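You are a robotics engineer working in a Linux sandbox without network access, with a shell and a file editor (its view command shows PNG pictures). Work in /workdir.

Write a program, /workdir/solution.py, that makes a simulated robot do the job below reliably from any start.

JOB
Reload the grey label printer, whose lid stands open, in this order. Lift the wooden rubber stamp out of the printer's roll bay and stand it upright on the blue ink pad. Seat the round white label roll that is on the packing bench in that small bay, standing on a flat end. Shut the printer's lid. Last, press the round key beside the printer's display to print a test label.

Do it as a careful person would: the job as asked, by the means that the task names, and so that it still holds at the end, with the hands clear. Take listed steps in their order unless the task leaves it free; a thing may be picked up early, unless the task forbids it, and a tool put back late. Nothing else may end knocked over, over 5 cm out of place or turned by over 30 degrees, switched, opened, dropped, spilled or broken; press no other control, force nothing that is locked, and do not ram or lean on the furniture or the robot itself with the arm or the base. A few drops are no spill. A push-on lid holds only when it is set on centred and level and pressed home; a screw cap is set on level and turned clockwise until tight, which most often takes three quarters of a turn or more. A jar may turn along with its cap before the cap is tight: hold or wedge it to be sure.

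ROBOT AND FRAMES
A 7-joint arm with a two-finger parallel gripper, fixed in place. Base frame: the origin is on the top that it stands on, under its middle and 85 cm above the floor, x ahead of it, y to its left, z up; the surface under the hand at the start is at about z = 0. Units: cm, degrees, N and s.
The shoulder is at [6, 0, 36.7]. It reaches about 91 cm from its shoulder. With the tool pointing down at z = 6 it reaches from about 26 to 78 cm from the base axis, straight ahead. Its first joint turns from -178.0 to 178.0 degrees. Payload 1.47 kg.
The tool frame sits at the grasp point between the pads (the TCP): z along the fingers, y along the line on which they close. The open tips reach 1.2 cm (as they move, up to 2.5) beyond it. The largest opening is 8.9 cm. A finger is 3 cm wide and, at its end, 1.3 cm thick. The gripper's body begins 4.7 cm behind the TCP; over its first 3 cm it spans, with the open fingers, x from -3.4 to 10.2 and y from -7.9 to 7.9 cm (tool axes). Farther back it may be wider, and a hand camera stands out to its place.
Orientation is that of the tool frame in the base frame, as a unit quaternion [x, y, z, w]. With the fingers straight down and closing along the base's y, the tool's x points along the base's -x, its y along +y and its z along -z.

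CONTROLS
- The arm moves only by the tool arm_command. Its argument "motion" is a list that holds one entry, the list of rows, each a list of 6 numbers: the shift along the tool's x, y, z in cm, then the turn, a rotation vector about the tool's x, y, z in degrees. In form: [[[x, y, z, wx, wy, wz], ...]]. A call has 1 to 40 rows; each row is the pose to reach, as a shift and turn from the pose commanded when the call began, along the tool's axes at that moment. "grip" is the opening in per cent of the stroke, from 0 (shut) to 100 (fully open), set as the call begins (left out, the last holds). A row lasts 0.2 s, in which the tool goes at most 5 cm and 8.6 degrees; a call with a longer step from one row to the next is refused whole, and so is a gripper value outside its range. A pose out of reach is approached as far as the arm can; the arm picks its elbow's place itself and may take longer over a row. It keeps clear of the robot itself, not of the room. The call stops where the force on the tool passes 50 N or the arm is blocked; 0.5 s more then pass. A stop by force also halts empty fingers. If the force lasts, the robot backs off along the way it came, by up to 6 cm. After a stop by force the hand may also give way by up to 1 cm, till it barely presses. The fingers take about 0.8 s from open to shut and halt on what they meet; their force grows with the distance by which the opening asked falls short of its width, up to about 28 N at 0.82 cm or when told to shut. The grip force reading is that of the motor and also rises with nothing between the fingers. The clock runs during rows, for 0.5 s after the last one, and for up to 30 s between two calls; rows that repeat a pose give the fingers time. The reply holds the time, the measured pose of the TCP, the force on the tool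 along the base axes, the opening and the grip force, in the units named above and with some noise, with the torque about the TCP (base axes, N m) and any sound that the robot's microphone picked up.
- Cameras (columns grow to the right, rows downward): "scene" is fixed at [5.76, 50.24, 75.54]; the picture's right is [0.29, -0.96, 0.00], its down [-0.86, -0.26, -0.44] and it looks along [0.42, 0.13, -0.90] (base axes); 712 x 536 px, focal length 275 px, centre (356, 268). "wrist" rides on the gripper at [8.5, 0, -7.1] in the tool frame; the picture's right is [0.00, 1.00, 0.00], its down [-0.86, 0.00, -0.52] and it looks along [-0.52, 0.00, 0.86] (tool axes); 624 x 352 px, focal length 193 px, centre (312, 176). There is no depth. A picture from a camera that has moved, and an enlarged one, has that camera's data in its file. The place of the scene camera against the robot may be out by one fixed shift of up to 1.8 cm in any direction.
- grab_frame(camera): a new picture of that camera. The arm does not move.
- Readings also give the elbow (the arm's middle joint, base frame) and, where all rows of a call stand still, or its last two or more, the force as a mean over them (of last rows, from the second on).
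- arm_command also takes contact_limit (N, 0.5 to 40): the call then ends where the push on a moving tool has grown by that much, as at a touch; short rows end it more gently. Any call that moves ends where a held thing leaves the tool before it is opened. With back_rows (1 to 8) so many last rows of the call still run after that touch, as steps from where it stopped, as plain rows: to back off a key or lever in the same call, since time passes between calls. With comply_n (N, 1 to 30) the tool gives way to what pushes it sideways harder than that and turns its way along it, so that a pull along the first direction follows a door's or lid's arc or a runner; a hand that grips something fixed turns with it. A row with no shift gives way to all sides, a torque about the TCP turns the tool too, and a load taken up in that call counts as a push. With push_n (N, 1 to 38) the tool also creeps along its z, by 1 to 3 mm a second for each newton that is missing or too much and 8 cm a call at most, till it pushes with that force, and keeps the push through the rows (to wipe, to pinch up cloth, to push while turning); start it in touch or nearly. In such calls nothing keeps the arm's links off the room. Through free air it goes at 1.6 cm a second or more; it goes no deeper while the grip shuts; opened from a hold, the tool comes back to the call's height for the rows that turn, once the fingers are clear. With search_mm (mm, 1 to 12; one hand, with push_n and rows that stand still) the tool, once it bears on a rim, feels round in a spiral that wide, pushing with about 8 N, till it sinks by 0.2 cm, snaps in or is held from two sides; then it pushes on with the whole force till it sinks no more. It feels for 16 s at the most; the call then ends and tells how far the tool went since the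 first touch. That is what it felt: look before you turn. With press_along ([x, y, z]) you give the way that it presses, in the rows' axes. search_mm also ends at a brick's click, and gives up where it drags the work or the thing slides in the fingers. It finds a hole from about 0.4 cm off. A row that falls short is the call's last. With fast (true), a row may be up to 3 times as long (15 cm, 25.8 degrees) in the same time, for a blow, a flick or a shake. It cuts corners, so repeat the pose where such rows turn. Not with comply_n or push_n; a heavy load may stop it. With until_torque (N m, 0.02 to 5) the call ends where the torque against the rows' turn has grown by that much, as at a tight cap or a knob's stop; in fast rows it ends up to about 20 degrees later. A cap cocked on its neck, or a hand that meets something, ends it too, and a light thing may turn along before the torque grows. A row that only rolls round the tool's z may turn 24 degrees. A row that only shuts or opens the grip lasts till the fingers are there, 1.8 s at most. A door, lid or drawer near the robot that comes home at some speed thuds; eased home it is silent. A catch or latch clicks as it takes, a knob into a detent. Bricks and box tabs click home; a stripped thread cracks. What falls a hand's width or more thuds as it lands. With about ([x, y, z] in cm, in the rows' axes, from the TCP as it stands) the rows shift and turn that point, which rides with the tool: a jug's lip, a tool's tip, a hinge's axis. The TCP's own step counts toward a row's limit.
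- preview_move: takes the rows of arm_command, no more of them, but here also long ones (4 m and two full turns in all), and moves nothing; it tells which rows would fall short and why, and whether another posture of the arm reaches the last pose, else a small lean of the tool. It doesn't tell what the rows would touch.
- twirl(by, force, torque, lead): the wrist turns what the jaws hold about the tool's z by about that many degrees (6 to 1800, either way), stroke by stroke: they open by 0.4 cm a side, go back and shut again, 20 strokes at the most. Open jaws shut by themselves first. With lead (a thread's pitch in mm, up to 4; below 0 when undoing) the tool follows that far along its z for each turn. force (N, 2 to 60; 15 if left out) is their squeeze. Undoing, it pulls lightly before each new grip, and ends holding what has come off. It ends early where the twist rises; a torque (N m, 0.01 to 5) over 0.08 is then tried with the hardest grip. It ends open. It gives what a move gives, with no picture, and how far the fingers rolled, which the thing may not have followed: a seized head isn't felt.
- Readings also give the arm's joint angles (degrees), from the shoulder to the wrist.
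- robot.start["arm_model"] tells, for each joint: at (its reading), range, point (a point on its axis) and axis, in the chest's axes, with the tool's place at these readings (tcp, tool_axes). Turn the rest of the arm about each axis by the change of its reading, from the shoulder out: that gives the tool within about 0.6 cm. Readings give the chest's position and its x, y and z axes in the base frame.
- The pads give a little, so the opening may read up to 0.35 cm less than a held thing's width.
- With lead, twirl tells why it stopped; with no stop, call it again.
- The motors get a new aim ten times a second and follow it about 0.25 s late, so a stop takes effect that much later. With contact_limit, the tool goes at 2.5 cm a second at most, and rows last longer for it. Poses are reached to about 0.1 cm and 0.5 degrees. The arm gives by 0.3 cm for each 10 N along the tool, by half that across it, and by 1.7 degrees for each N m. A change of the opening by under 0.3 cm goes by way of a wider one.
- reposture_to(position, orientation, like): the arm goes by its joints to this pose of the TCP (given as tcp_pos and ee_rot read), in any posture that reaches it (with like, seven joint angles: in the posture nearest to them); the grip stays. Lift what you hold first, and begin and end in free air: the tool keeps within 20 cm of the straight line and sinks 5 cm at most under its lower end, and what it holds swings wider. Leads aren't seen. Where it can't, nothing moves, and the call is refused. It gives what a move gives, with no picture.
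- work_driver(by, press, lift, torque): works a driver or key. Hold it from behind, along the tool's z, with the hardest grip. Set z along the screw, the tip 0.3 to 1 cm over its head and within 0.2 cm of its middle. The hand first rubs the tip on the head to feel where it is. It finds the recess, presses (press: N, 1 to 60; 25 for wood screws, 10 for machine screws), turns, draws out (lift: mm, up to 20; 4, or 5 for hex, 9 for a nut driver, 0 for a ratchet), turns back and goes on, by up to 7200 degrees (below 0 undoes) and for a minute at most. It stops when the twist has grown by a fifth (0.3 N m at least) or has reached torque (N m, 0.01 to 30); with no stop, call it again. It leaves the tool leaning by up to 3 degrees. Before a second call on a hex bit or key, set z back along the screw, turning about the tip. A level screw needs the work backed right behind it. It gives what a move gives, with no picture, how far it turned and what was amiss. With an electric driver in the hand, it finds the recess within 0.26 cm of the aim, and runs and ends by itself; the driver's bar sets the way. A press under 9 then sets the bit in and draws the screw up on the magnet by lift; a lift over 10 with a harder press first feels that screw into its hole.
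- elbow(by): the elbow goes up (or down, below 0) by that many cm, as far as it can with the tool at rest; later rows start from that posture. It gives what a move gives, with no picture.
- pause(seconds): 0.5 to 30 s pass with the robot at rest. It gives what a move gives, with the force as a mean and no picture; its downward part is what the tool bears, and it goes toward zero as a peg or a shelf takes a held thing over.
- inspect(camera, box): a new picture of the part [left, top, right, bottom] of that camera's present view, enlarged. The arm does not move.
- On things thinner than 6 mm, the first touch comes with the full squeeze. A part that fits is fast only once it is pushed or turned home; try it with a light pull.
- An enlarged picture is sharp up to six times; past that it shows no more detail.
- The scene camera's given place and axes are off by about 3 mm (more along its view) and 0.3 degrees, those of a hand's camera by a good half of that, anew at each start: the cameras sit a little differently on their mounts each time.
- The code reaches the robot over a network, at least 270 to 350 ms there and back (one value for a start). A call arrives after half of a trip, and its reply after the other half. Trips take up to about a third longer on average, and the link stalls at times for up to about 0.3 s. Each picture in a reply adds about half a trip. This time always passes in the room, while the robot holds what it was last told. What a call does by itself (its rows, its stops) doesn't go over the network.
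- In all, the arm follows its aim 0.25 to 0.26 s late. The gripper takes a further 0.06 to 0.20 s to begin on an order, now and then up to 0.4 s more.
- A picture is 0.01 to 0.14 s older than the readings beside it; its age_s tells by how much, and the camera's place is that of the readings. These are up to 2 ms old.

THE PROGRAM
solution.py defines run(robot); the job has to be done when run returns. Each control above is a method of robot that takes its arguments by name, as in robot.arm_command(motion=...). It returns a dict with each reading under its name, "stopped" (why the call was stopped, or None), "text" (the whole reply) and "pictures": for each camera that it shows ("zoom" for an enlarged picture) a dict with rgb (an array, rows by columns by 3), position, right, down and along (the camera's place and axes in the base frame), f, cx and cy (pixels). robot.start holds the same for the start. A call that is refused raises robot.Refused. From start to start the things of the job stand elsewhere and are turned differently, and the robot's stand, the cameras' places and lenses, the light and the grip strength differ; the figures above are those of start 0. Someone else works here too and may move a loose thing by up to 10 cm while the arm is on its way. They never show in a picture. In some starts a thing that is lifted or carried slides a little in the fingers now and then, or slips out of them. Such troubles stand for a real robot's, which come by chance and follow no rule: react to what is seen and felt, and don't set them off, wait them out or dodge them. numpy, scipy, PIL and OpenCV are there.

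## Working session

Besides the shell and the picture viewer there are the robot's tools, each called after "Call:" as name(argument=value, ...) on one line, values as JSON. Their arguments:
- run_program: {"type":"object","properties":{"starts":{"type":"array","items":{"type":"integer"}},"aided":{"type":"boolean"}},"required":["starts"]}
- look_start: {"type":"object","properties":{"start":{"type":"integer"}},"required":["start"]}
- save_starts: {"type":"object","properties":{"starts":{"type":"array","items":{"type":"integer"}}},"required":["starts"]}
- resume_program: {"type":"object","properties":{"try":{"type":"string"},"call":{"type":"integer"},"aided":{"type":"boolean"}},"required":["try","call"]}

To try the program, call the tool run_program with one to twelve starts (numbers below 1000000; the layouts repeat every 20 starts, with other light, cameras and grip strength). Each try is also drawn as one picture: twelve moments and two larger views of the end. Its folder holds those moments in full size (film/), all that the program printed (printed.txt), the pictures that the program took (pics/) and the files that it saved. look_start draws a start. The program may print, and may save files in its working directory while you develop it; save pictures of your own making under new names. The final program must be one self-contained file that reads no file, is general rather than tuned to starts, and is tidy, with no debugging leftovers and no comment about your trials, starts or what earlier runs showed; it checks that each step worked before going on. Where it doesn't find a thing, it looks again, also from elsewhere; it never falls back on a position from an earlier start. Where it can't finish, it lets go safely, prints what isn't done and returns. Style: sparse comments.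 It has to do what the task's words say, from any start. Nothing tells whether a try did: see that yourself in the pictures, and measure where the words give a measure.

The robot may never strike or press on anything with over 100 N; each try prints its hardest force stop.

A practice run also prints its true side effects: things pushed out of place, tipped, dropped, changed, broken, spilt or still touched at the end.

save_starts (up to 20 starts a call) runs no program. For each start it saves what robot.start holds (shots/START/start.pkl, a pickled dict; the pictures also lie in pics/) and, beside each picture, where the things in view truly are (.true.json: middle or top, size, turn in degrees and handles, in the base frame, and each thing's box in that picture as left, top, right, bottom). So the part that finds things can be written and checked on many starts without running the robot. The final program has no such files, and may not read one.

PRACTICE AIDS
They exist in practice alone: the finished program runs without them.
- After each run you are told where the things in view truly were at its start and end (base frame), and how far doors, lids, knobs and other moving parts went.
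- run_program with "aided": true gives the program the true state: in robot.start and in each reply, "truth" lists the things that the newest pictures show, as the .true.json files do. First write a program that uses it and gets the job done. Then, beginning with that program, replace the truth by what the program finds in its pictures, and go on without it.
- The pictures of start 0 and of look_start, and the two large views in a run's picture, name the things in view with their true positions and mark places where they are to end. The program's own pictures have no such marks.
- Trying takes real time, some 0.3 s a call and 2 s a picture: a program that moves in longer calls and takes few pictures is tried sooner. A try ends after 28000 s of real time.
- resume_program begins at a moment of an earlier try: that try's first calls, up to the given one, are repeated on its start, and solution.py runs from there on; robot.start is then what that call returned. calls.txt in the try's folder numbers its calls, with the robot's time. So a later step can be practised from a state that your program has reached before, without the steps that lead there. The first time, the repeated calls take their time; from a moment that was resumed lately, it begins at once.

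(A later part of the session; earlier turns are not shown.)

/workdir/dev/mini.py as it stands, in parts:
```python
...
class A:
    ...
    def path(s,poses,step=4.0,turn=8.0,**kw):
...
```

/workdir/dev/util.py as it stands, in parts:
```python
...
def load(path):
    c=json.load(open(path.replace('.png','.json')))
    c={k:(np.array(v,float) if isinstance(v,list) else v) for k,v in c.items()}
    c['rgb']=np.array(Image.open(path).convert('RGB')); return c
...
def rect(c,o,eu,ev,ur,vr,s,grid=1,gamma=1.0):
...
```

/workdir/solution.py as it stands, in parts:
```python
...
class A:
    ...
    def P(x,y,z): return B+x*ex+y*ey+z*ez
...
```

View /tmp/a.png

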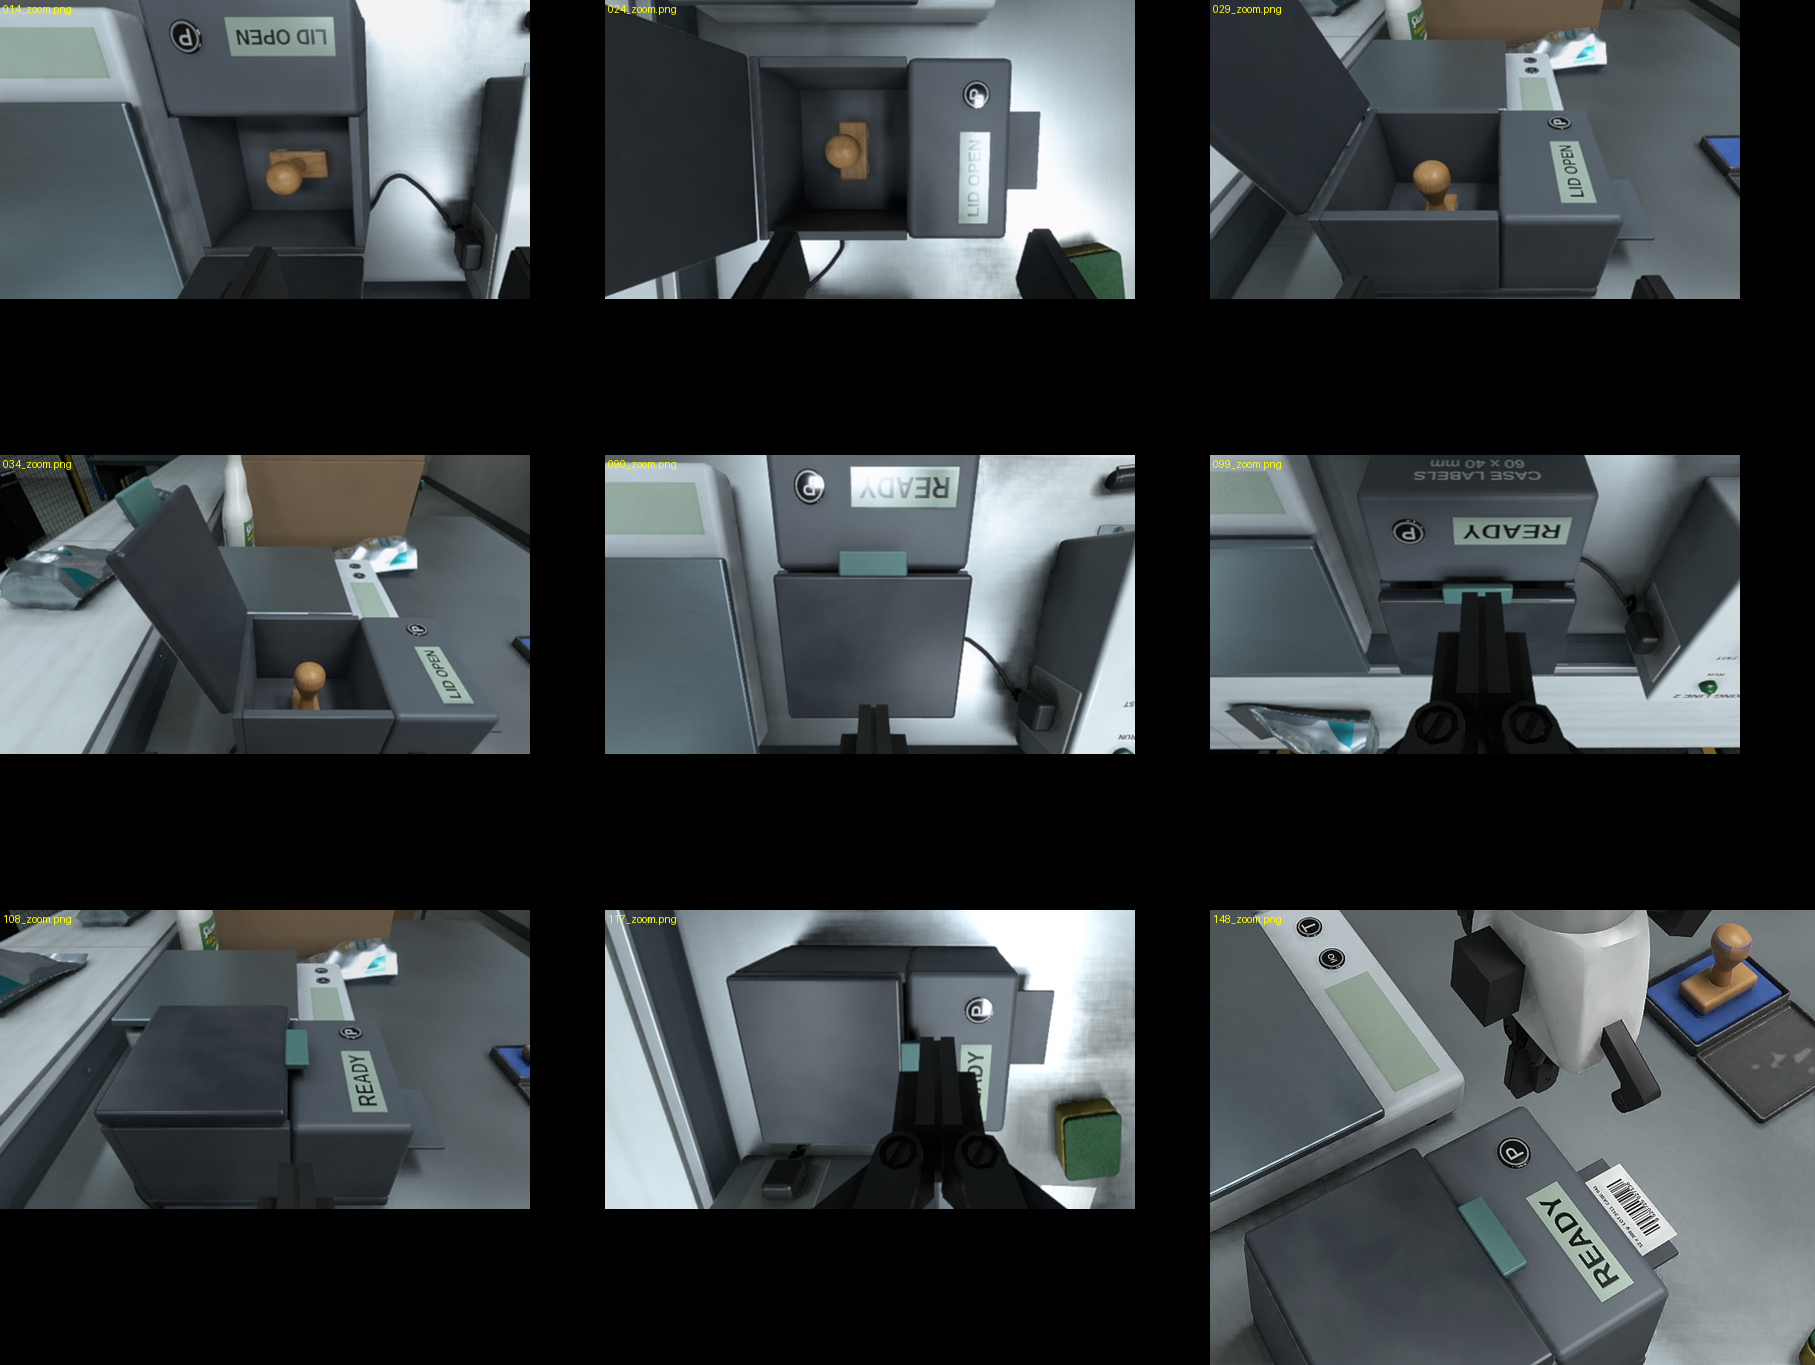

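```bash
cd /workdir && python3 - <<'EOF'
import sys,glob; sys.path.insert(0,'/workdir/dev')
from util import *
d='/workdir/runs/006_start9/pics/'
B=np.array([50,45.8,0])
a=rect(load(d+'108_zoom.png'),B+[-7.4,0,0],[0,-1,0],[0,0,-1],(-9,21),(-14,1),30,gamma=0.5)
b=rect(load(d+'108_zoom.png'),B+[-2.3,0,0],[0,-1,0],[0,0,-1],(-9,21),(-14,1),30,gamma=0.5)
c=rect(load(d+'034_zoom.png'),B+[-7.4,0,0],[0,-1,0],[0,0,-1],(-15,3),(-26,-8),25,gamma=0.5)
e=rect(load(d+'034_zoom.png'),B+[-2.3,0,0],[0,-1,0],[0,0,-1],(-15,3),(-26,-8),25,gamma=0.5)
from scipy.spatial.transform import Rotation as Rot
d4='/workdir/runs/004_start9/pics/'
R=Rot.from_quat([0.891, -0.342, -0.279, -0.109]).as_matrix()
f=rect(load(d4+'016_zoom.png'),np.array([48.0,42.2,50.3])+6.1*R[:,2],R[:,1],R[:,2],(-5,5),(-10,2),56,gamma=0.7)
R=Rot.from_quat([-0.388, 0.872, 0.272, -0.123]).as_matrix()
g=rect(load(d4+'019_zoom.png'),np.array([48.1,41.8,50.0])+6.1*R[:,2],R[:,0],R[:,2],(-5,5),(-10,2),56,gamma=0.7)
L=np.vstack([a,b,np.hstack([c,e])]); Rr=np.vstack([f,g]); h=min(len(L),len(Rr))
Image.fromarray(np.hstack([L[:h],Rr[:h]])).save('/tmp/a.png')
print(load(d+'108_zoom.png')['position']-B,load(d+'034_zoom.png')['position']-B)
EOF
```

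```text
[-21.98  -6.02  24.93] [-21.91   3.09  26.91]
```

View /tmp/a.png

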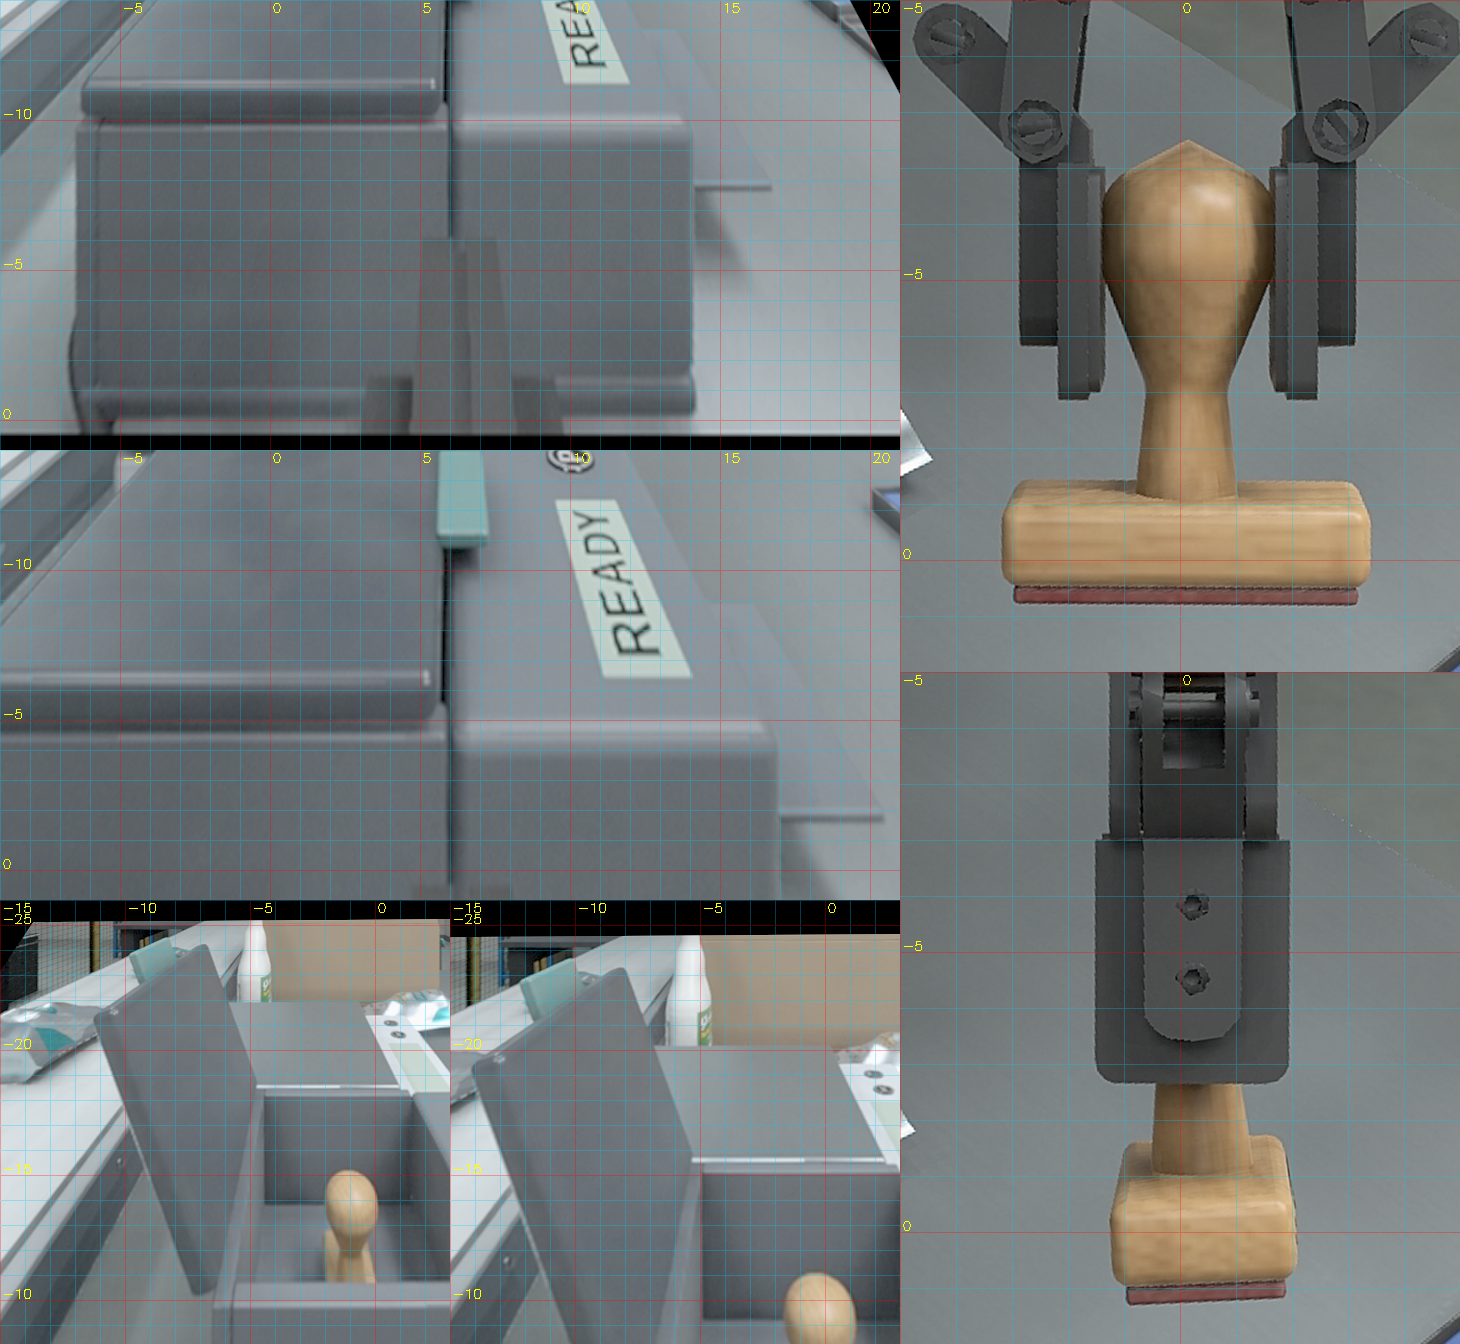

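```bash
cd /workdir && cat > dev/p_head.py <<'EOF'
"""Reload the label printer: stamp onto the ink pad, roll into the bay, lid shut, key pressed.

Lengths are in cm and angles in degrees. A pose is a 4 x 4 matrix in the base frame.
"""
import itertools

import cv2
import numpy as np
from scipy import ndimage, optimize
from scipy.spatial.transform import Rotation

UP = np.array([0.0, 0.0, 1.0])
CAMERA = np.array([8.5, 0.0, -7.1])
CAMERA_TILT = 31.0
STROKE = 8.9

# Printer frame: origin on the bench under the bay's middle, y towards the hinge.
DECK = 10.0
BAY_FLOOR = 1.2
HINGE = np.array([0.0, 6.6, 10.4])
LID_OPEN = 110.0
LID_BACK = 0.95
KEY = np.array([4.5, -11.3, 10.2])

# The stamp's and the roll's frames stand on the middle of the foot.
KNOB = 6.15
ROLL_RADIUS, ROLL_HEIGHT, CORE_RADIUS = 4.1, 6.4, 1.25
PAD_HEIGHT = 1.4


class Trouble(Exception):
    """A step went wrong and has to be looked at afresh."""


class GiveUp(Exception):
    """The job can't be finished."""


def wrap(angle, period=360.0):
    return (angle + period / 2) % period - period / 2


def unit(v):
    return v / np.linalg.norm(v, axis=-1, keepdims=True)


def spin(axis, angle):
    T = np.eye(4)
    T[:3, :3] = Rotation.from_euler(axis, angle, degrees=True).as_matrix()
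    return T


def shift(x, y=None, z=None):
    T = np.eye(4)
    T[:3, 3] = x if y is None else (x, y, z)
    return T


def flat(position, yaw):
    return shift(position) @ spin('z', yaw)


def tool(position, heading, tilt=0.0, lean=0.0):
    """Fingers down, camera towards heading; tilt raises the camera's side."""
    return flat(position, heading) @ spin('x', 180) @ spin('y', tilt) @ spin('x', lean)


def tool_angles(T):
    heading, pitch, roll = Rotation.from_matrix(T[:3, :3]).as_euler('ZYX', degrees=True)
    return heading, -pitch, wrap(roll - 180)


def yaw_of(T):
    return np.degrees(np.arctan2(T[..., 1, 0], T[..., 0, 0]))


def slant_of(T):
    """Angle between a pose's z and the vertical, either way up."""
    return np.degrees(np.arccos(np.clip(np.abs(T[..., 2, 2]), 0, 1)))


def apply(T, points):
    return np.asarray(points, float) @ np.swapaxes(T[..., :3, :3], -1, -2) + (
        T[:3, 3] if T.ndim == 2 else T[..., None, :3, 3])


def inv(T):
    return np.linalg.inv(T)


def raised(T, dz):
    return shift(0, 0, dz) @ T


def grid(*axes):
    return np.array(list(itertools.product(*axes)), float)


def ring(radius, z, count=24):
    a = np.linspace(0, 2 * np.pi, count, endpoint=False)
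    return np.stack([radius * np.cos(a), radius * np.sin(a), np.full(count, z)], 1)


def finger_tip(width):
    """How far the pads reach beyond the TCP at this opening."""
    return np.sqrt(5.47 ** 2 - (width / 2 - 0.89) ** 2) - 2.96


def finger_parts(width):
    """Convex parts of the two fingers in the tool frame."""
    h, tip = width / 2, finger_tip(width)
    parts = [grid((-1.6, 0, 1.6), (h, h + 0.7), (tip - 4.0, tip - 2.0, tip)),
             grid((-0.9, 0.9), (h + 0.6, h + 1.35), (tip - 4.7, tip - 2.8, tip - 0.85)),
             np.vstack([grid((-1.4, 1.4), (h + 0.5, h + 1.7), (tip - 4.2,)),
                        grid((-0.8, 0.8), (h + 2.3, h + 3.2), (tip - 6.2,)),
                        grid((-1.4, 1.4), (1.4,), (-7.0,))]),
             np.vstack([grid((-0.7, 0.7), (6.5, 7.5), (-4.5,)), grid((-0.7, 0.7), (6.5, 8.5), (-7.0,))])]
    return parts + [p * (1, -1, 1) for p in parts]


HOUSING = np.vstack([grid((-3.4, 0, 3.4), (-5, -2.5, 0, 2.5, 5), (-4.75, -7.5, -11, -15)),
                     grid((-5.6,), (-1.7, 1.7), (-8.2, -12)),
                     grid((9.4,), (-1.7, 0, 1.7), (-6.7,)), grid((7.2,), (-1.7, 1.7), (-7.8,)),
                     grid((10.7,), (-1.7, 0, 1.7), (-8.7,)), ring(5.0, -19.0, 8), ring(9.0, -23.0, 8)])


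def hand_points(width):
    return np.vstack(finger_parts(width) + [HOUSING])


def lid_frame(angle):
    """Frame of the lid: x along the hinge, -y towards the tab, z out of its back."""
    return shift(HINGE) @ spin('x', -angle)


def box(frame, low, high):
    low, high = np.array(low, float), np.array(high, float)
    return inv(frame @ shift((low + high) / 2)), (high - low) / 2


def printer_boxes(printer, lid_angle):
    lid = printer @ lid_frame(lid_angle)
    return [box(printer, (-7.5, -14.1, 0), (7.5, -5.8, DECK + 0.05)),
            box(printer, (-7.5, -5.8, 0), (-6.6, 6.7, DECK)),
            box(printer, (6.6, -5.8, 0), (7.5, 6.7, DECK)),
            box(printer, (-7.5, 5.85, 0), (7.5, 6.7, DECK)),
            box(printer, (-7.5, -6, -3), (7.5, 6.7, BAY_FLOOR)),
            box(printer, (-3.7, -19.4, 0), (3.7, -14, 5.0)),
            box(lid, (-7.5, -12.4, -0.25), (7.5, 0, LID_BACK)),
            box(lid, (-2.3, -14.0, 0.4), (2.3, -12.2, 1.2))]


def clearance(points, boxes, floor):
    """Least distance from each cloud of points to the boxes and the floor; below 0 inside."""
    least = points[..., 2] - floor
    for to_box, half in boxes:
        d = np.abs(apply(to_box, points)) - half
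        least = np.minimum(least, np.linalg.norm(np.maximum(d, 0), axis=-1) + np.minimum(d.max(-1), 0))
    return least.min(-1)


def between(start, poses, step, turn):
    """The poses on straight lines through the given ones, at most step and turn apart."""
    out = []
    for goal in poses:
        move = goal[:3, 3] - start[:3, 3]
        twist = Rotation.from_matrix(start[:3, :3].T @ goal[:3, :3]).as_rotvec()
        count = int(max(1, np.ceil(np.linalg.norm(move) / step),
                        np.ceil(np.degrees(np.linalg.norm(twist)) / turn)))
        for part in np.arange(1, count + 1) / count:
            T = shift(start[:3, 3] + part * move)
            T[:3, :3] = start[:3, :3] @ Rotation.from_rotvec(part * twist).as_matrix()
            out.append(T)
        start = goal
    return out

EOF
cat > dev/p_arm.py <<'EOF'

class Arm:
    def __init__(self, robot):
        self.robot = robot
        self.reading = robot.start
        self.sounds = []
        model = robot.start['arm_model']
        joints = np.array(model['point'], float)
        hand_axis = np.array(model['tool_axes'], float)[2]
        hand = np.array(model['tcp'], float) - joints[5]
        self.shoulder = joints[1] + robot.start['chest position']
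        self.span = np.linalg.norm(joints[3] - joints[1]) + np.linalg.norm(joints[5] - joints[3])
        self.hand_length = abs(hand @ hand_axis)
        self.hand_offset = np.linalg.norm(np.cross(hand, hand_axis))

    @property
    def pose(self):
        T = shift(self.reading['tcp_pos'])
        T[:3, :3] = Rotation.from_quat(self.reading['ee_rot']).as_matrix()
        return T

    @property
    def width(self):
        return self.reading['gripper_width']

    def bearing(self, point):
        d = np.asarray(point)[..., :2] - self.shoulder[:2]
        return np.degrees(np.arctan2(d[..., 1], d[..., 0]))

    def radius(self, point):
        return np.linalg.norm(np.asarray(point)[..., :2] - self.shoulder[:2], axis=-1)

    def around(self, radius, bearing, z):
        a = np.radians(bearing)
        return np.array([self.shoulder[0] + radius * np.cos(a), self.shoulder[1] + radius * np.sin(a), z])

    def spare_reach(self, T):
        """How much farther the wrist could stretch at these poses; below 0 also when too folded."""
        axis = T[..., :3, 2]
        d = T[..., :3, 3] - self.hand_length * axis - self.shoulder
        along = (d * axis).sum(-1)
        across = np.linalg.norm(d - along[..., None] * axis, axis=-1)
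        stretch = np.hypot(along, across - self.hand_offset)
        return np.minimum(self.span - stretch, self.radius(d + self.shoulder) - 24.0)

    def wrist_roll(self, T):
        return wrap(self.bearing(T[..., :3, 3] - 0.5 * self.hand_length * T[..., :3, 2]) - yaw_of(T))

    def rows(self, poses):
        steps = inv(self.pose) @ np.array(poses)
        turns = Rotation.from_matrix(steps[:, :3, :3]).as_rotvec(degrees=True)
        return [np.hstack([steps[:, :3, 3], turns]).round(4).tolist()]

    def command(self, motion, **options):
        self.reading = self.robot.arm_command(motion=motion, **options)
        if self.reading.get('heard'):
            self.sounds.append(str(self.reading['heard']))
        return self.reading

    def can_follow(self, poses):
        picks = np.unique(np.linspace(0, len(poses) - 1, min(len(poses), 40)).round().astype(int))
        try:
            reply = self.robot.preview_move(motion=self.rows([poses[i] for i in picks]))
        except self.robot.Refused:
            return False
        return not str(reply.get('would fall short', '')).startswith('row')

    def follow(self, poses, step=4.0, turn=7.5, **options):
        """Runs through the poses; tells whether a touch ended the move."""
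        todo = between(self.pose, poses, step, turn)
        while todo:
            part, todo = todo[:22], todo[22:]
            part = between(self.pose, part, 4.8, 8.3)[:40]
            reply = self.command(self.rows(part), **options)
            if reply['stopped']:
                if 'contact_limit' in options and 'as much as was asked' in reply['stopped']:
                    return True
                raise Trouble('the move was stopped: ' + reply['stopped'])
            if np.linalg.norm(self.pose[:3, 3] - part[-1][:3, 3]) > 1.5:
                raise Trouble('the arm fell short of a pose')
        return False

    def settle(self, T, within=0.12):
        for _ in range(3):
            error = inv(self.pose) @ T
            if np.linalg.norm(error[:3, 3]) < within and np.abs(error[:3, :3] - np.eye(3)).max() < 0.01:
                break
            self.follow([T, T], step=1.5)

    def feel(self, poses, force, step=0.6):
        return self.follow(poses, step=step, turn=3.0, contact_limit=force)

    def grip(self, width):
        self.command([[[0.0] * 6]], grip=float(np.clip(100 * width / STROKE, 0, 100)))

    def sweep(self, start, goal, roll=None):
        """Poses along an arc round the base that never winds the wrist through its end stop."""
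        ends = []
        for T in (start, goal):
            heading, tilt, lean = tool_angles(T)
            bearing = self.bearing(T[:3, 3])
            ends.append([self.radius(T[:3, 3]), bearing, T[2, 3], wrap(bearing - heading), tilt, lean])
        a, b = np.array(ends)
        if roll is not None:
            a[3] = roll + wrap(a[3] - roll)
        d = b - a
        length = np.linalg.norm([d[0], np.radians(d[1]) * max(a[0], b[0]), d[2]])
        count = int(max(length / 3.0, abs(d[1] - d[3]) / 7.0, np.abs(d[4:]).max() / 5.0)) + 1
        steps = (a + d * part for part in np.arange(1, count + 1) / count)
        return [tool(self.around(r, bearing, z), bearing - twist, tilt, lean)
                for r, bearing, z, twist, tilt, lean in steps]

    def within_reach(self, T, spare=1.0):
        """The pose, drawn towards the base where the arm would be stretched."""
        for _ in range(40):
            if self.spare_reach(T) >= spare or self.radius(T[:3, 3]) < 45:
                break
            T = shift(self.around(-0.5, self.bearing(T[:3, 3]), 0) - self.around(0, 0, 0)) @ T
        return T

    def route(self, start, goal, height, roll=None):
        """Up to the height, across and down to the goal."""
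        first = self.within_reach(raised(start, max(0.0, height - start[2, 3])))
        last = self.within_reach(raised(goal, max(0.0, height - goal[2, 3])))
        across = [self.within_reach(T) for T in self.sweep(first, last, roll)]
        return between(start, [first], 3.0, 7.0) + across + between(last, [goal], 3.0, 7.0)

    def route_to(self, goal, height):
        return self.route(self.pose, goal, height, self.reading['joint angles'][6])

EOF
cat > dev/t_base.py <<'EOF'

def rd(r,tag=''):
    print(tag,r['clock'],r['tcp_pos'],'F',r['contact_force'],'w',r['gripper_width'],r['finger_force'],'J',[int(j) for j in r['joint angles']],[(k,str(r[k])[:150]) for k in r if k not in ('text','clock','tcp_pos','ee_rot','contact_force','ft_torque','gripper_width','finger_force','joint angles','elbow','chest position','chest axes','pictures','truth','mean force') and 'allow' not in k and r[k] and 'as much as' not in str(r[k])])
class T0:
    def __init__(s,robot):
        s.r=robot; s.a=Arm(robot); s.t={}; s.note(robot.start)
    def note(s,r):
        for t in r['truth']:
            k=t['name']+('*' if t['name']=='ink pad' and 'top' not in t else '')
            if k in s.t and k in ('ink pad','label roll','print key','rubber stamp'):
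                c=lambda t:np.array(t.get('centre',t.get('top')))
                if np.linalg.norm(c(t)-c(s.t[k]))>0.3 and k!=getattr(s,'held',None): print('MOVED',s.a.reading['clock'],k,c(s.t[k]),'->',c(t),s.t[k].get('yaw'),t.get('yaw'),t.get('tilt'))
            s.t[k]=t
    def look(s):
        s.note(s.r.grab_frame(camera='wrist'))
    def inhand(s,tag):
        s.look(); t=s.t[s.held]; Ti=inv(s.a.pose)
        print('  inhand',tag,s.a.reading['clock'],apply(Ti,t['centre']).round(1),'tilt',t['tilt'],'yaw',round(wrap(t['yaw']-yaw_of(s.a.pose),180)),'w',s.a.width,s.a.reading['finger_force'])
def run(robot):
    j=T0(robot); a=j.a
    st=j.t['rubber stamp']; P=flat(np.array(st['centre'])-[0,0,5.1],st['yaw']); bench=P[2,3]; yaw=st['yaw']
    def carry(G,G1,h):
        path=[raised(G,d) for d in (1,3,6,9)]; path+=a.route(path[-1],raised(G1,2),h)
        a.follow(path[:4],step=2); j.inhand('lifted'); n=len(path)//2+2
        a.follow(path[4:n],step=3); j.inhand('half'); a.follow(path[n:],step=3); j.inhand('there')
    try:
        G=tool(apply(P,(0,0,1.2+KNOB)),yaw-90); a.grip(5.5)
        a.follow(a.route_to(raised(G,10),bench+32)); j.look()
        st=j.t['rubber stamp']; G=tool(np.array(st['handles'][0]),yaw-90)
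        a.settle(raised(G,6)); a.feel([G],6); a.grip(0); j.held='rubber stamp'
        pad=np.array(j.t['ink pad']['top']); q=pad+[0,0,KNOB]; dest=pad
        if a.radius(q)>69: q=apply(P,(3,-26,KNOB))
        G1=tool(q,a.bearing(q)-40)
        carry(G,G1,bench+20)
        a.feel([raised(G1,-1.5)],2,0.3); j.inhand('down'); a.grip(5.5); a.follow([raised(a.pose,12)]); j.look(); j.held=None; print(j.t['rubber stamp'])
    except Trouble as e:
        rd(a.reading,'TROUBLE'); robot.pause(seconds=2); j.look(); j.note(robot.grab_frame(camera='scene')); print(j.t['rubber stamp'], 'in printer frame',apply(inv(P),j.t['rubber stamp']['centre']).round(1)); return
    try:
        a.grip(9)
        def grasp():
            q=np.array(j.t['label roll']['centre'])+[0,0,2.3]
            return tool(q,a.bearing(q),0 if a.radius(q)<69 else 12)
        a.follow(a.route_to(a.within_reach(raised(grasp(),10)),bench+25)); j.look(); G=grasp()
        back=shift(-3*np.cos(np.radians(yaw_of(G))),-3*np.sin(np.radians(yaw_of(G))),0)@G
        a.follow([raised(back,5)]); a.settle(raised(back,4)); a.feel([back,G],8); j.look(); a.grip(0); j.held='label roll'; rd(a.reading,'roll')
        G1=tool(apply(P,(0,0,6.7+10)),yaw-90,tool_angles(G)[1])
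        carry(G,G1,bench+19)
        a.settle(raised(G1,1)); a.feel([raised(G1,-11.5)],3); j.inhand('down'); a.grip(8.75); a.follow([raised(a.pose,14)],step=2); j.look(); print(j.t['label roll'],apply(inv(P),j.t['label roll']['centre']).round(1))
    except Trouble as e:
        rd(a.reading,'TROUBLE'); robot.pause(seconds=2); j.look(); j.note(robot.grab_frame(camera='scene')); print(j.t['label roll'], 'in printer frame',apply(inv(P),j.t['label roll']['centre']).round(1)); return
EOF
cat dev/p_head.py dev/p_arm.py dev/t_base.py > solution.py; python3 - <<'EOF'
import sys,pickle; sys.path.insert(0,'/workdir')
from solution import *
class R: start=pickle.load(open('/workdir/shots/0/start.pkl','rb'))
a=Arm(R); print(a.shoulder,a.span,a.hand_length,a.hand_offset)
T=tool([50,20,10],30,20,10); print(tool_angles(T),T.round(2), a.spare_reach(tool([78,0,6],0)))
print(len(a.route_to(T,30)))
EOF
```

```text
[5.99e+00 2.00e-02 3.67e+01] 64.88317999347068 24.679618 7.601063217910571
(np.float64(29.999999999999993), np.float64(19.99999999999999), np.float64(10.0)) [[ 0.81  0.54  0.2  50.  ]
 [ 0.47 -0.82  0.32 20.  ]
 [ 0.34 -0.16 -0.93 10.  ]
 [ 0.    0.    0.    1.  ]] 0.19348611103795577
30
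```

Call:
run_program(starts=[0,1,2,3,4,5,6,7,8,10,11,12], aided=true)

```text
start 0: the program ran to its end; ended at 33 s after 17 calls; force stops 0; side effects: none; picture: runs/007_start0/film.png
truly, at the start (base frame, cm): rubber stamp middle [10.0, 60.7, 5.1], turned 45.0 degrees; ink pad top [51.9, 57.8, 1.4], turned 156.0 degrees; label roll middle [44.1, 32.1, 3.2], turned 49.0 degrees; printer lid middle [3.6, 67.1, 16.1], turned to 110.0 degrees (shut 0.0, open 110.0); print key middle [21.2, 55.9, 10.0], slid to -0.0 (shut 0.0, open 0.2)
truly, at the end (base frame, cm): rubber stamp middle [32.1, 41.6, 3.9], turned 121.0 degrees; ink pad top [51.9, 57.8, 1.4], turned 156.0 degrees; label roll middle [44.1, 32.1, 3.2], turned 49.0 degrees; printer roll bay top [10.0, 60.7, 1.2], turned 45.0 degrees; printer lid middle [3.6, 67.1, 16.1], turned to 110.0 degrees (shut 0.0, open 110.0); print key middle [21.2, 55.9, 10.0], slid to -0.0 (shut 0.0, open 0.2); label printer middle [14.5, 56.2, 5.0], turned 45.0 degrees; sponge middle [17.7, 30.4, 1.6]; ink pad middle [50.4, 54.5, 0.8], turned 156.0 degrees; scale power key middle [37.8, 73.2, 5.2], slid to -0.0 (shut 0.0, open 0.2); tare key middle [40.7, 76.0, 5.2], slid to -0.0 (shut 0.0, open 0.2); check scale middle [27.4, 78.7, 3.5], turned 45.0 degrees; marker pen middle [-0.7, 29.0, 0.9], turned 51.0 degrees; roller outfeed button middle [-4.9, 40.3, 10.8], slid to -0.0 (shut 0.0, open 0.4); batch card middle [6.0, 19.4, 0.0], turned 42.0 degrees; label printer cord middle [-2.8, 56.2, 0.9]
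truly, parts that move: printer lid turns from 0 (shut) to 110 (open) degrees: 110 at the start, 110 to 110 on the way, 110 at the end; print key slides from 0 (shut) to 2 (open) mm: -0 at the start, -0 to -0 on the way, -0 at the end; scale power key slides from 0 (shut) to 2 (open) mm: -0 at the start, -0 to -0 on the way, -0 at the end; tare key slides from 0 (shut) to 2 (open) mm: -0 at the start, -0 to -0 on the way, -0 at the end; roller outfeed button slides from 0 (shut) to 4 (open) mm: -0 at the start, -0 to -0 on the way, -0 at the end; speed dial turns from 0 (shut) to 120 (open) degrees: 60 at the start, 60 to 60 on the way, 60 at the end; roller return button slides from 0 (shut) to 4 (open) mm: -0 at the start, -0 to -0 on the way, -0 at the end
  inhand lifted 20.8 [0.1 0.  2.2] tilt 1 yaw -90 w 3.09 27.8
  inhand half 23.9 [0.  0.  2.1] tilt 2 yaw -85 w 3.08 28.1
  inhand there 27.0 [0.3 3.3 4.2] tilt 0 yaw -80 w 0.01 17.2
TROUBLE 28.6 [30.64, 44.47, 8.14] F [-0.3, -0.1, -0.7] w 0.01 21.2 J [50, 32, 10, 119, -11, 29, 48] [('stopped', 'stopped in row 1: the held thing left the tool; the commanded pose is now the measured one'), ('stopped in row 1', 'the held thing left the tool; the commanded pose is now the measured one')]
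{'name': 'rubber stamp', 'centre': [32.1, 41.6, 3.9], 'size': [6.2, 3.2, 7.8], 'yaw': 121.0, 'tilt': 0, 'foot_top_z': [0.0, 7.8], 'handles': [[32.1, 41.6, 6.1]]} in printer frame [  2.1 -29.1   3.9]

start 1: the program ran to its end; ended at 72 s after 39 calls; force stops 0; side effects: none; picture: runs/007_start1/film.png
truly, at the start (base frame, cm): rubber stamp middle [6.5, 64.2, 5.1], turned 45.0 degrees; ink pad top [42.0, 56.2, 1.4], turned 59.0 degrees; label roll middle [52.3, 49.1, 3.2], turned 3.0 degrees; printer lid middle [0.1, 70.6, 16.1], turned to 110.0 degrees (shut 0.0, open 110.0); print key middle [17.7, 59.4, 10.0], slid to -0.0 (shut 0.0, open 0.2); sponge middle [14.1, 33.9, 1.6]
truly, at the end (base frame, cm): rubber stamp middle [42.1, 56.3, 5.3], turned 104.0 degrees; ink pad top [42.0, 56.2, 1.4], turned 59.0 degrees; label roll middle [6.4, 64.2, 4.4], turned -83.0 degrees; printer lid middle [0.1, 70.6, 16.1], turned to 110.0 degrees (shut 0.0, open 110.0); print key middle [17.7, 59.4, 10.0], slid to -0.0 (shut 0.0, open 0.2); label printer middle [11.0, 59.8, 5.0], turned 45.0 degrees; label printer cord middle [-6.3, 59.8, 0.9]; label printer plug middle [-13.9, 56.8, 5.0], turned 135.0 degrees; roller outfeed button middle [-8.5, 43.8, 10.8], slid to -0.0 (shut 0.0, open 0.4); speed dial middle [-15.0, 47.5, 11.4], turned to 60.0 degrees (shut 0.0, open 120.0); check scale middle [23.9, 82.2, 3.5], turned 45.0 degrees; roller return button middle [-12.7, 39.6, 10.8], slid to -0.0 (shut 0.0, open 0.4); scale power key middle [34.3, 76.7, 5.2], slid to -0.0 (shut 0.0, open 0.2); sponge middle [14.1, 33.9, 1.6]; tare key middle [37.1, 79.5, 5.2], slid to -0.0 (shut 0.0, open 0.2); marker pen middle [-4.2, 32.5, 0.9],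 turned 51.0 degrees
truly, parts that move: printer lid turns from 0 (shut) to 110 (open) degrees: 110 at the start, 110 to 110 on the way, 110 at the end; print key slides from 0 (shut) to 2 (open) mm: -0 at the start, -0 to -0 on the way, -0 at the end; roller outfeed button slides from 0 (shut) to 4 (open) mm: -0 at the start, -0 to -0 on the way, -0 at the end; speed dial turns from 0 (shut) to 120 (open) degrees: 60 at the start, 60 to 60 on the way, 60 at the end; roller return button slides from 0 (shut) to 4 (open) mm: -0 at the start, -0 to -0 on the way, -0 at the end; scale power key slides from 0 (shut) to 2 (open) mm: -0 at the start, -0 to -0 on the way, -0 at the end; tare key slides from 0 (shut) to 2 (open) mm: -0 at the start, -0 to -0 on the way, -0 at the end
  inhand lifted 19.8 [0.  0.2 2.2] tilt 4 yaw 87 w 3.07 27.4
  inhand half 23.1 [0.1 0.1 2.2] tilt 4 yaw 87 w 3.05 27.5
  inhand there 27.2 [0.1 0.1 2.3] tilt 4 yaw 87 w 3.11 27.8
  inhand down 30.3 [0.1 0.2 2.2] tilt 4 yaw 87 w 3.02 27.5
{'name': 'rubber stamp', 'centre': [42.1, 56.3, 5.3], 'size': [6.2, 3.2, 7.8], 'yaw': 104.0, 'tilt': 0, 'foot_top_z': [1.4, 9.2], 'handles': [[42.1, 56.3, 7.5]]}
roll 50.3 [52.33, 49.17, 5.48] F [0.3, 0.3, 0.2] w 8.24 27.9 J [37, 63, 15, 65, -17, 52, 8] []
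  inhand lifted 52.3 [ 0.  -0.1  2.3] tilt 0 yaw -42 w 8.21 25.6
  inhand half 55.8 [-0.  -0.   2.3] tilt 0 yaw -41 w 8.21 25.9
  inhand there 59.6 [-0.1 -0.   2.4] tilt 0 yaw -38 w 8.07 27.8
  inhand down 67.1 [-0.1  0.   2.4] tilt 0 yaw -38 w 8.07 27.1
{'name': 'label roll', 'centre': [6.4, 64.2, 4.4], 'size': [8.4, 8.0, 6.4], 'yaw': -83.0, 'tilt': 0, 'foot_top_z': [1.2, 7.6]} [-0.1  0.1  4.4]

start 2: the program ran to its end; ended at 71 s after 40 calls; force stops 0; side effects: none; picture: runs/007_start2/film.png
truly, at the start (base frame, cm): rubber stamp middle [10.1, 60.7, 5.1], turned 45.0 degrees; ink pad top [56.4, 50.9, 1.4], turned 138.0 degrees; label roll middle [37.3, 41.0, 3.2], turned -137.0 degrees; printer roll bay top [10.1, 60.7, 1.2], turned 45.0 degrees; printer lid middle [3.6, 67.1, 16.1], turned to 110.0 degrees (shut 0.0, open 110.0); print key middle [21.2, 55.9, 10.0], slid to -0.0 (shut 0.0, open 0.2); sponge middle [17.7, 30.4, 1.6]
truly, at the end (base frame, cm): rubber stamp middle [30.6, 44.4, 3.9], turned 111.0 degrees; ink pad top [56.4, 50.9, 1.4], turned 138.0 degrees; label roll middle [10.1, 60.8, 4.4], turned 127.0 degrees; printer lid middle [3.6, 67.1, 16.1], turned to 110.0 degrees (shut 0.0, open 110.0); print key middle [21.2, 55.9, 10.0], slid to -0.0 (shut 0.0, open 0.2); label printer middle [14.5, 56.2, 5.0], turned 45.0 degrees; label printer cord middle [-2.8, 56.2, 0.9]; label printer plug middle [-10.3, 53.3, 5.0], turned 135.0 degrees; roller outfeed button middle [-4.9, 40.3, 10.8], slid to -0.0 (shut 0.0, open 0.4); speed dial middle [-11.4, 44.0, 11.4], turned to 60.0 degrees (shut 0.0, open 120.0); check scale middle [27.4, 78.7, 3.5], turned 45.0 degrees; roller return button middle [-9.2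, 36.1, 10.8], slid to -0.0 (shut 0.0, open 0.4); scale power key middle [37.8, 73.2, 5.2], slid to -0.0 (shut 0.0, open 0.2); sponge middle [17.7, 30.4, 1.6]; tare key middle [40.7, 76.0, 5.2], slid to -0.0 (shut 0.0, open 0.2); marker pen middle [-0.7, 29.0, 0.9], turned 51.0 degrees
truly, parts that move: printer lid turns from 0 (shut) to 110 (open) degrees: 110 at the start, 110 to 110 on the way, 110 at the end; print key slides from 0 (shut) to 2 (open) mm: -0 at the start, -0 to -0 on the way, -0 at the end; roller outfeed button slides from 0 (shut) to 4 (open) mm: -0 at the start, -0 to -0 on the way, -0 at the end; scale power key slides from 0 (shut) to 2 (open) mm: -0 at the start, -0 to -0 on the way, -0 at the end; tare key slides from 0 (shut) to 2 (open) mm: -0 at the start, -0 to -0 on the way, -0 at the end; speed dial turns from 0 (shut) to 120 (open) degrees: 60 at the start, 60 to 60 on the way, 60 at the end; roller return button slides from 0 (shut) to 4 (open) mm: -0 at the start, -0 to -0 on the way, -0 at the end
  inhand lifted 22.7 [ 0.  -0.1  2.3] tilt 0 yaw -90 w 3.13 27.6
  inhand half 25.8 [ 0.  -0.   2.2] tilt 0 yaw 90 w 3.13 27.8
  inhand there 28.8 [0.  0.1 2.2] tilt 1 yaw -90 w 3.13 27.6
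  inhand down 31.8 [-0.   0.   2.2] tilt 0 yaw 90 w 3.13 27.8
{'name': 'rubber stamp', 'centre': [30.6, 44.4, 3.9], 'size': [6.2, 3.2, 7.8], 'yaw': 111.0, 'tilt': 0, 'foot_top_z': [0.0, 7.8], 'handles': [[30.6, 44.4, 6.1]]}
roll 51.1 [37.56, 40.99, 5.55] F [0.7, 0.0, 3.0] w 8.24 27.9 J [39, 37, 12, 116, -16, 27, 12] []
  inhand lifted 53.1 [-0.  -0.   2.3] tilt 1 yaw -8 w 8.24 27.8
  inhand half 56.1 [-0.1 -0.1  2.3] tilt 0 yaw -8 w 8.24 28.2
  inhand there 59.2 [-0.  -0.1  2.3] tilt 1 yaw -8 w 8.24 28.1
  inhand down 66.5 [-0.  -0.1  2.4] tilt 0 yaw -8 w 8.24 27.8
{'name': 'label roll', 'centre': [10.1, 60.8, 4.4], 'size': [8.4, 8.0, 6.4], 'yaw': 127.0, 'tilt': 0, 'foot_top_z': [1.2, 7.6]} [0.1 0.1 4.4]

start 3: the program ran to its end; ended at 76 s after 39 calls; force stops 0; side effects: none; picture: runs/007_start3/film.png
truly, at the start (base frame, cm): rubber stamp middle [50.0, 45.8, 5.1], turned 0.0 degrees; ink pad top [72.8, 10.6, 1.4], turned -140.0 degrees; label roll middle [45.6, 3.7, 3.2], turned 149.0 degrees; printer roll bay top [50.0, 45.8, 1.2], turned 0.0 degrees; printer lid middle [50.0, 54.9, 16.1], turned to 110.0 degrees (shut 0.0, open 110.0); print key middle [54.5, 34.5, 10.0], slid to -0.0 (shut 0.0, open 0.2); roller outfeed button middle [25.0, 42.0, 10.8], slid to -0.0 (shut 0.0, open 0.4); roller return button middle [19.0, 42.0, 10.8], slid to -0.0 (shut 0.0, open 0.4); reset button middle [11.5, 42.0, 10.8], slid to -0.0 (shut 0.0, open 0.4); speed dial middle [23.0, 49.2, 11.4], turned to 60.0 degrees (shut 0.0, open 120.0); end barrier switch middle [12.0, 49.2, 11.4], turned to 0.0 degrees (shut 0.0, open 70.0); stop button middle [6.0, 42.0, 10.8], slid to -0.0 (shut 0.0, open 0.4); start button middle [0.5, 42.0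, 10.8], slid to -0.0 (shut 0.0, open 0.4); direction switch middle [2.0, 49.2, 11.4], turned to 0.0 degrees (shut 0.0, open 70.0); marker pen middle [20.0, 31.0, 0.9], turned 6.0 degrees; emergency stop button middle [-7.0, 43.0, 13.0], slid to 0.0 (shut 0.0, open 1.2)
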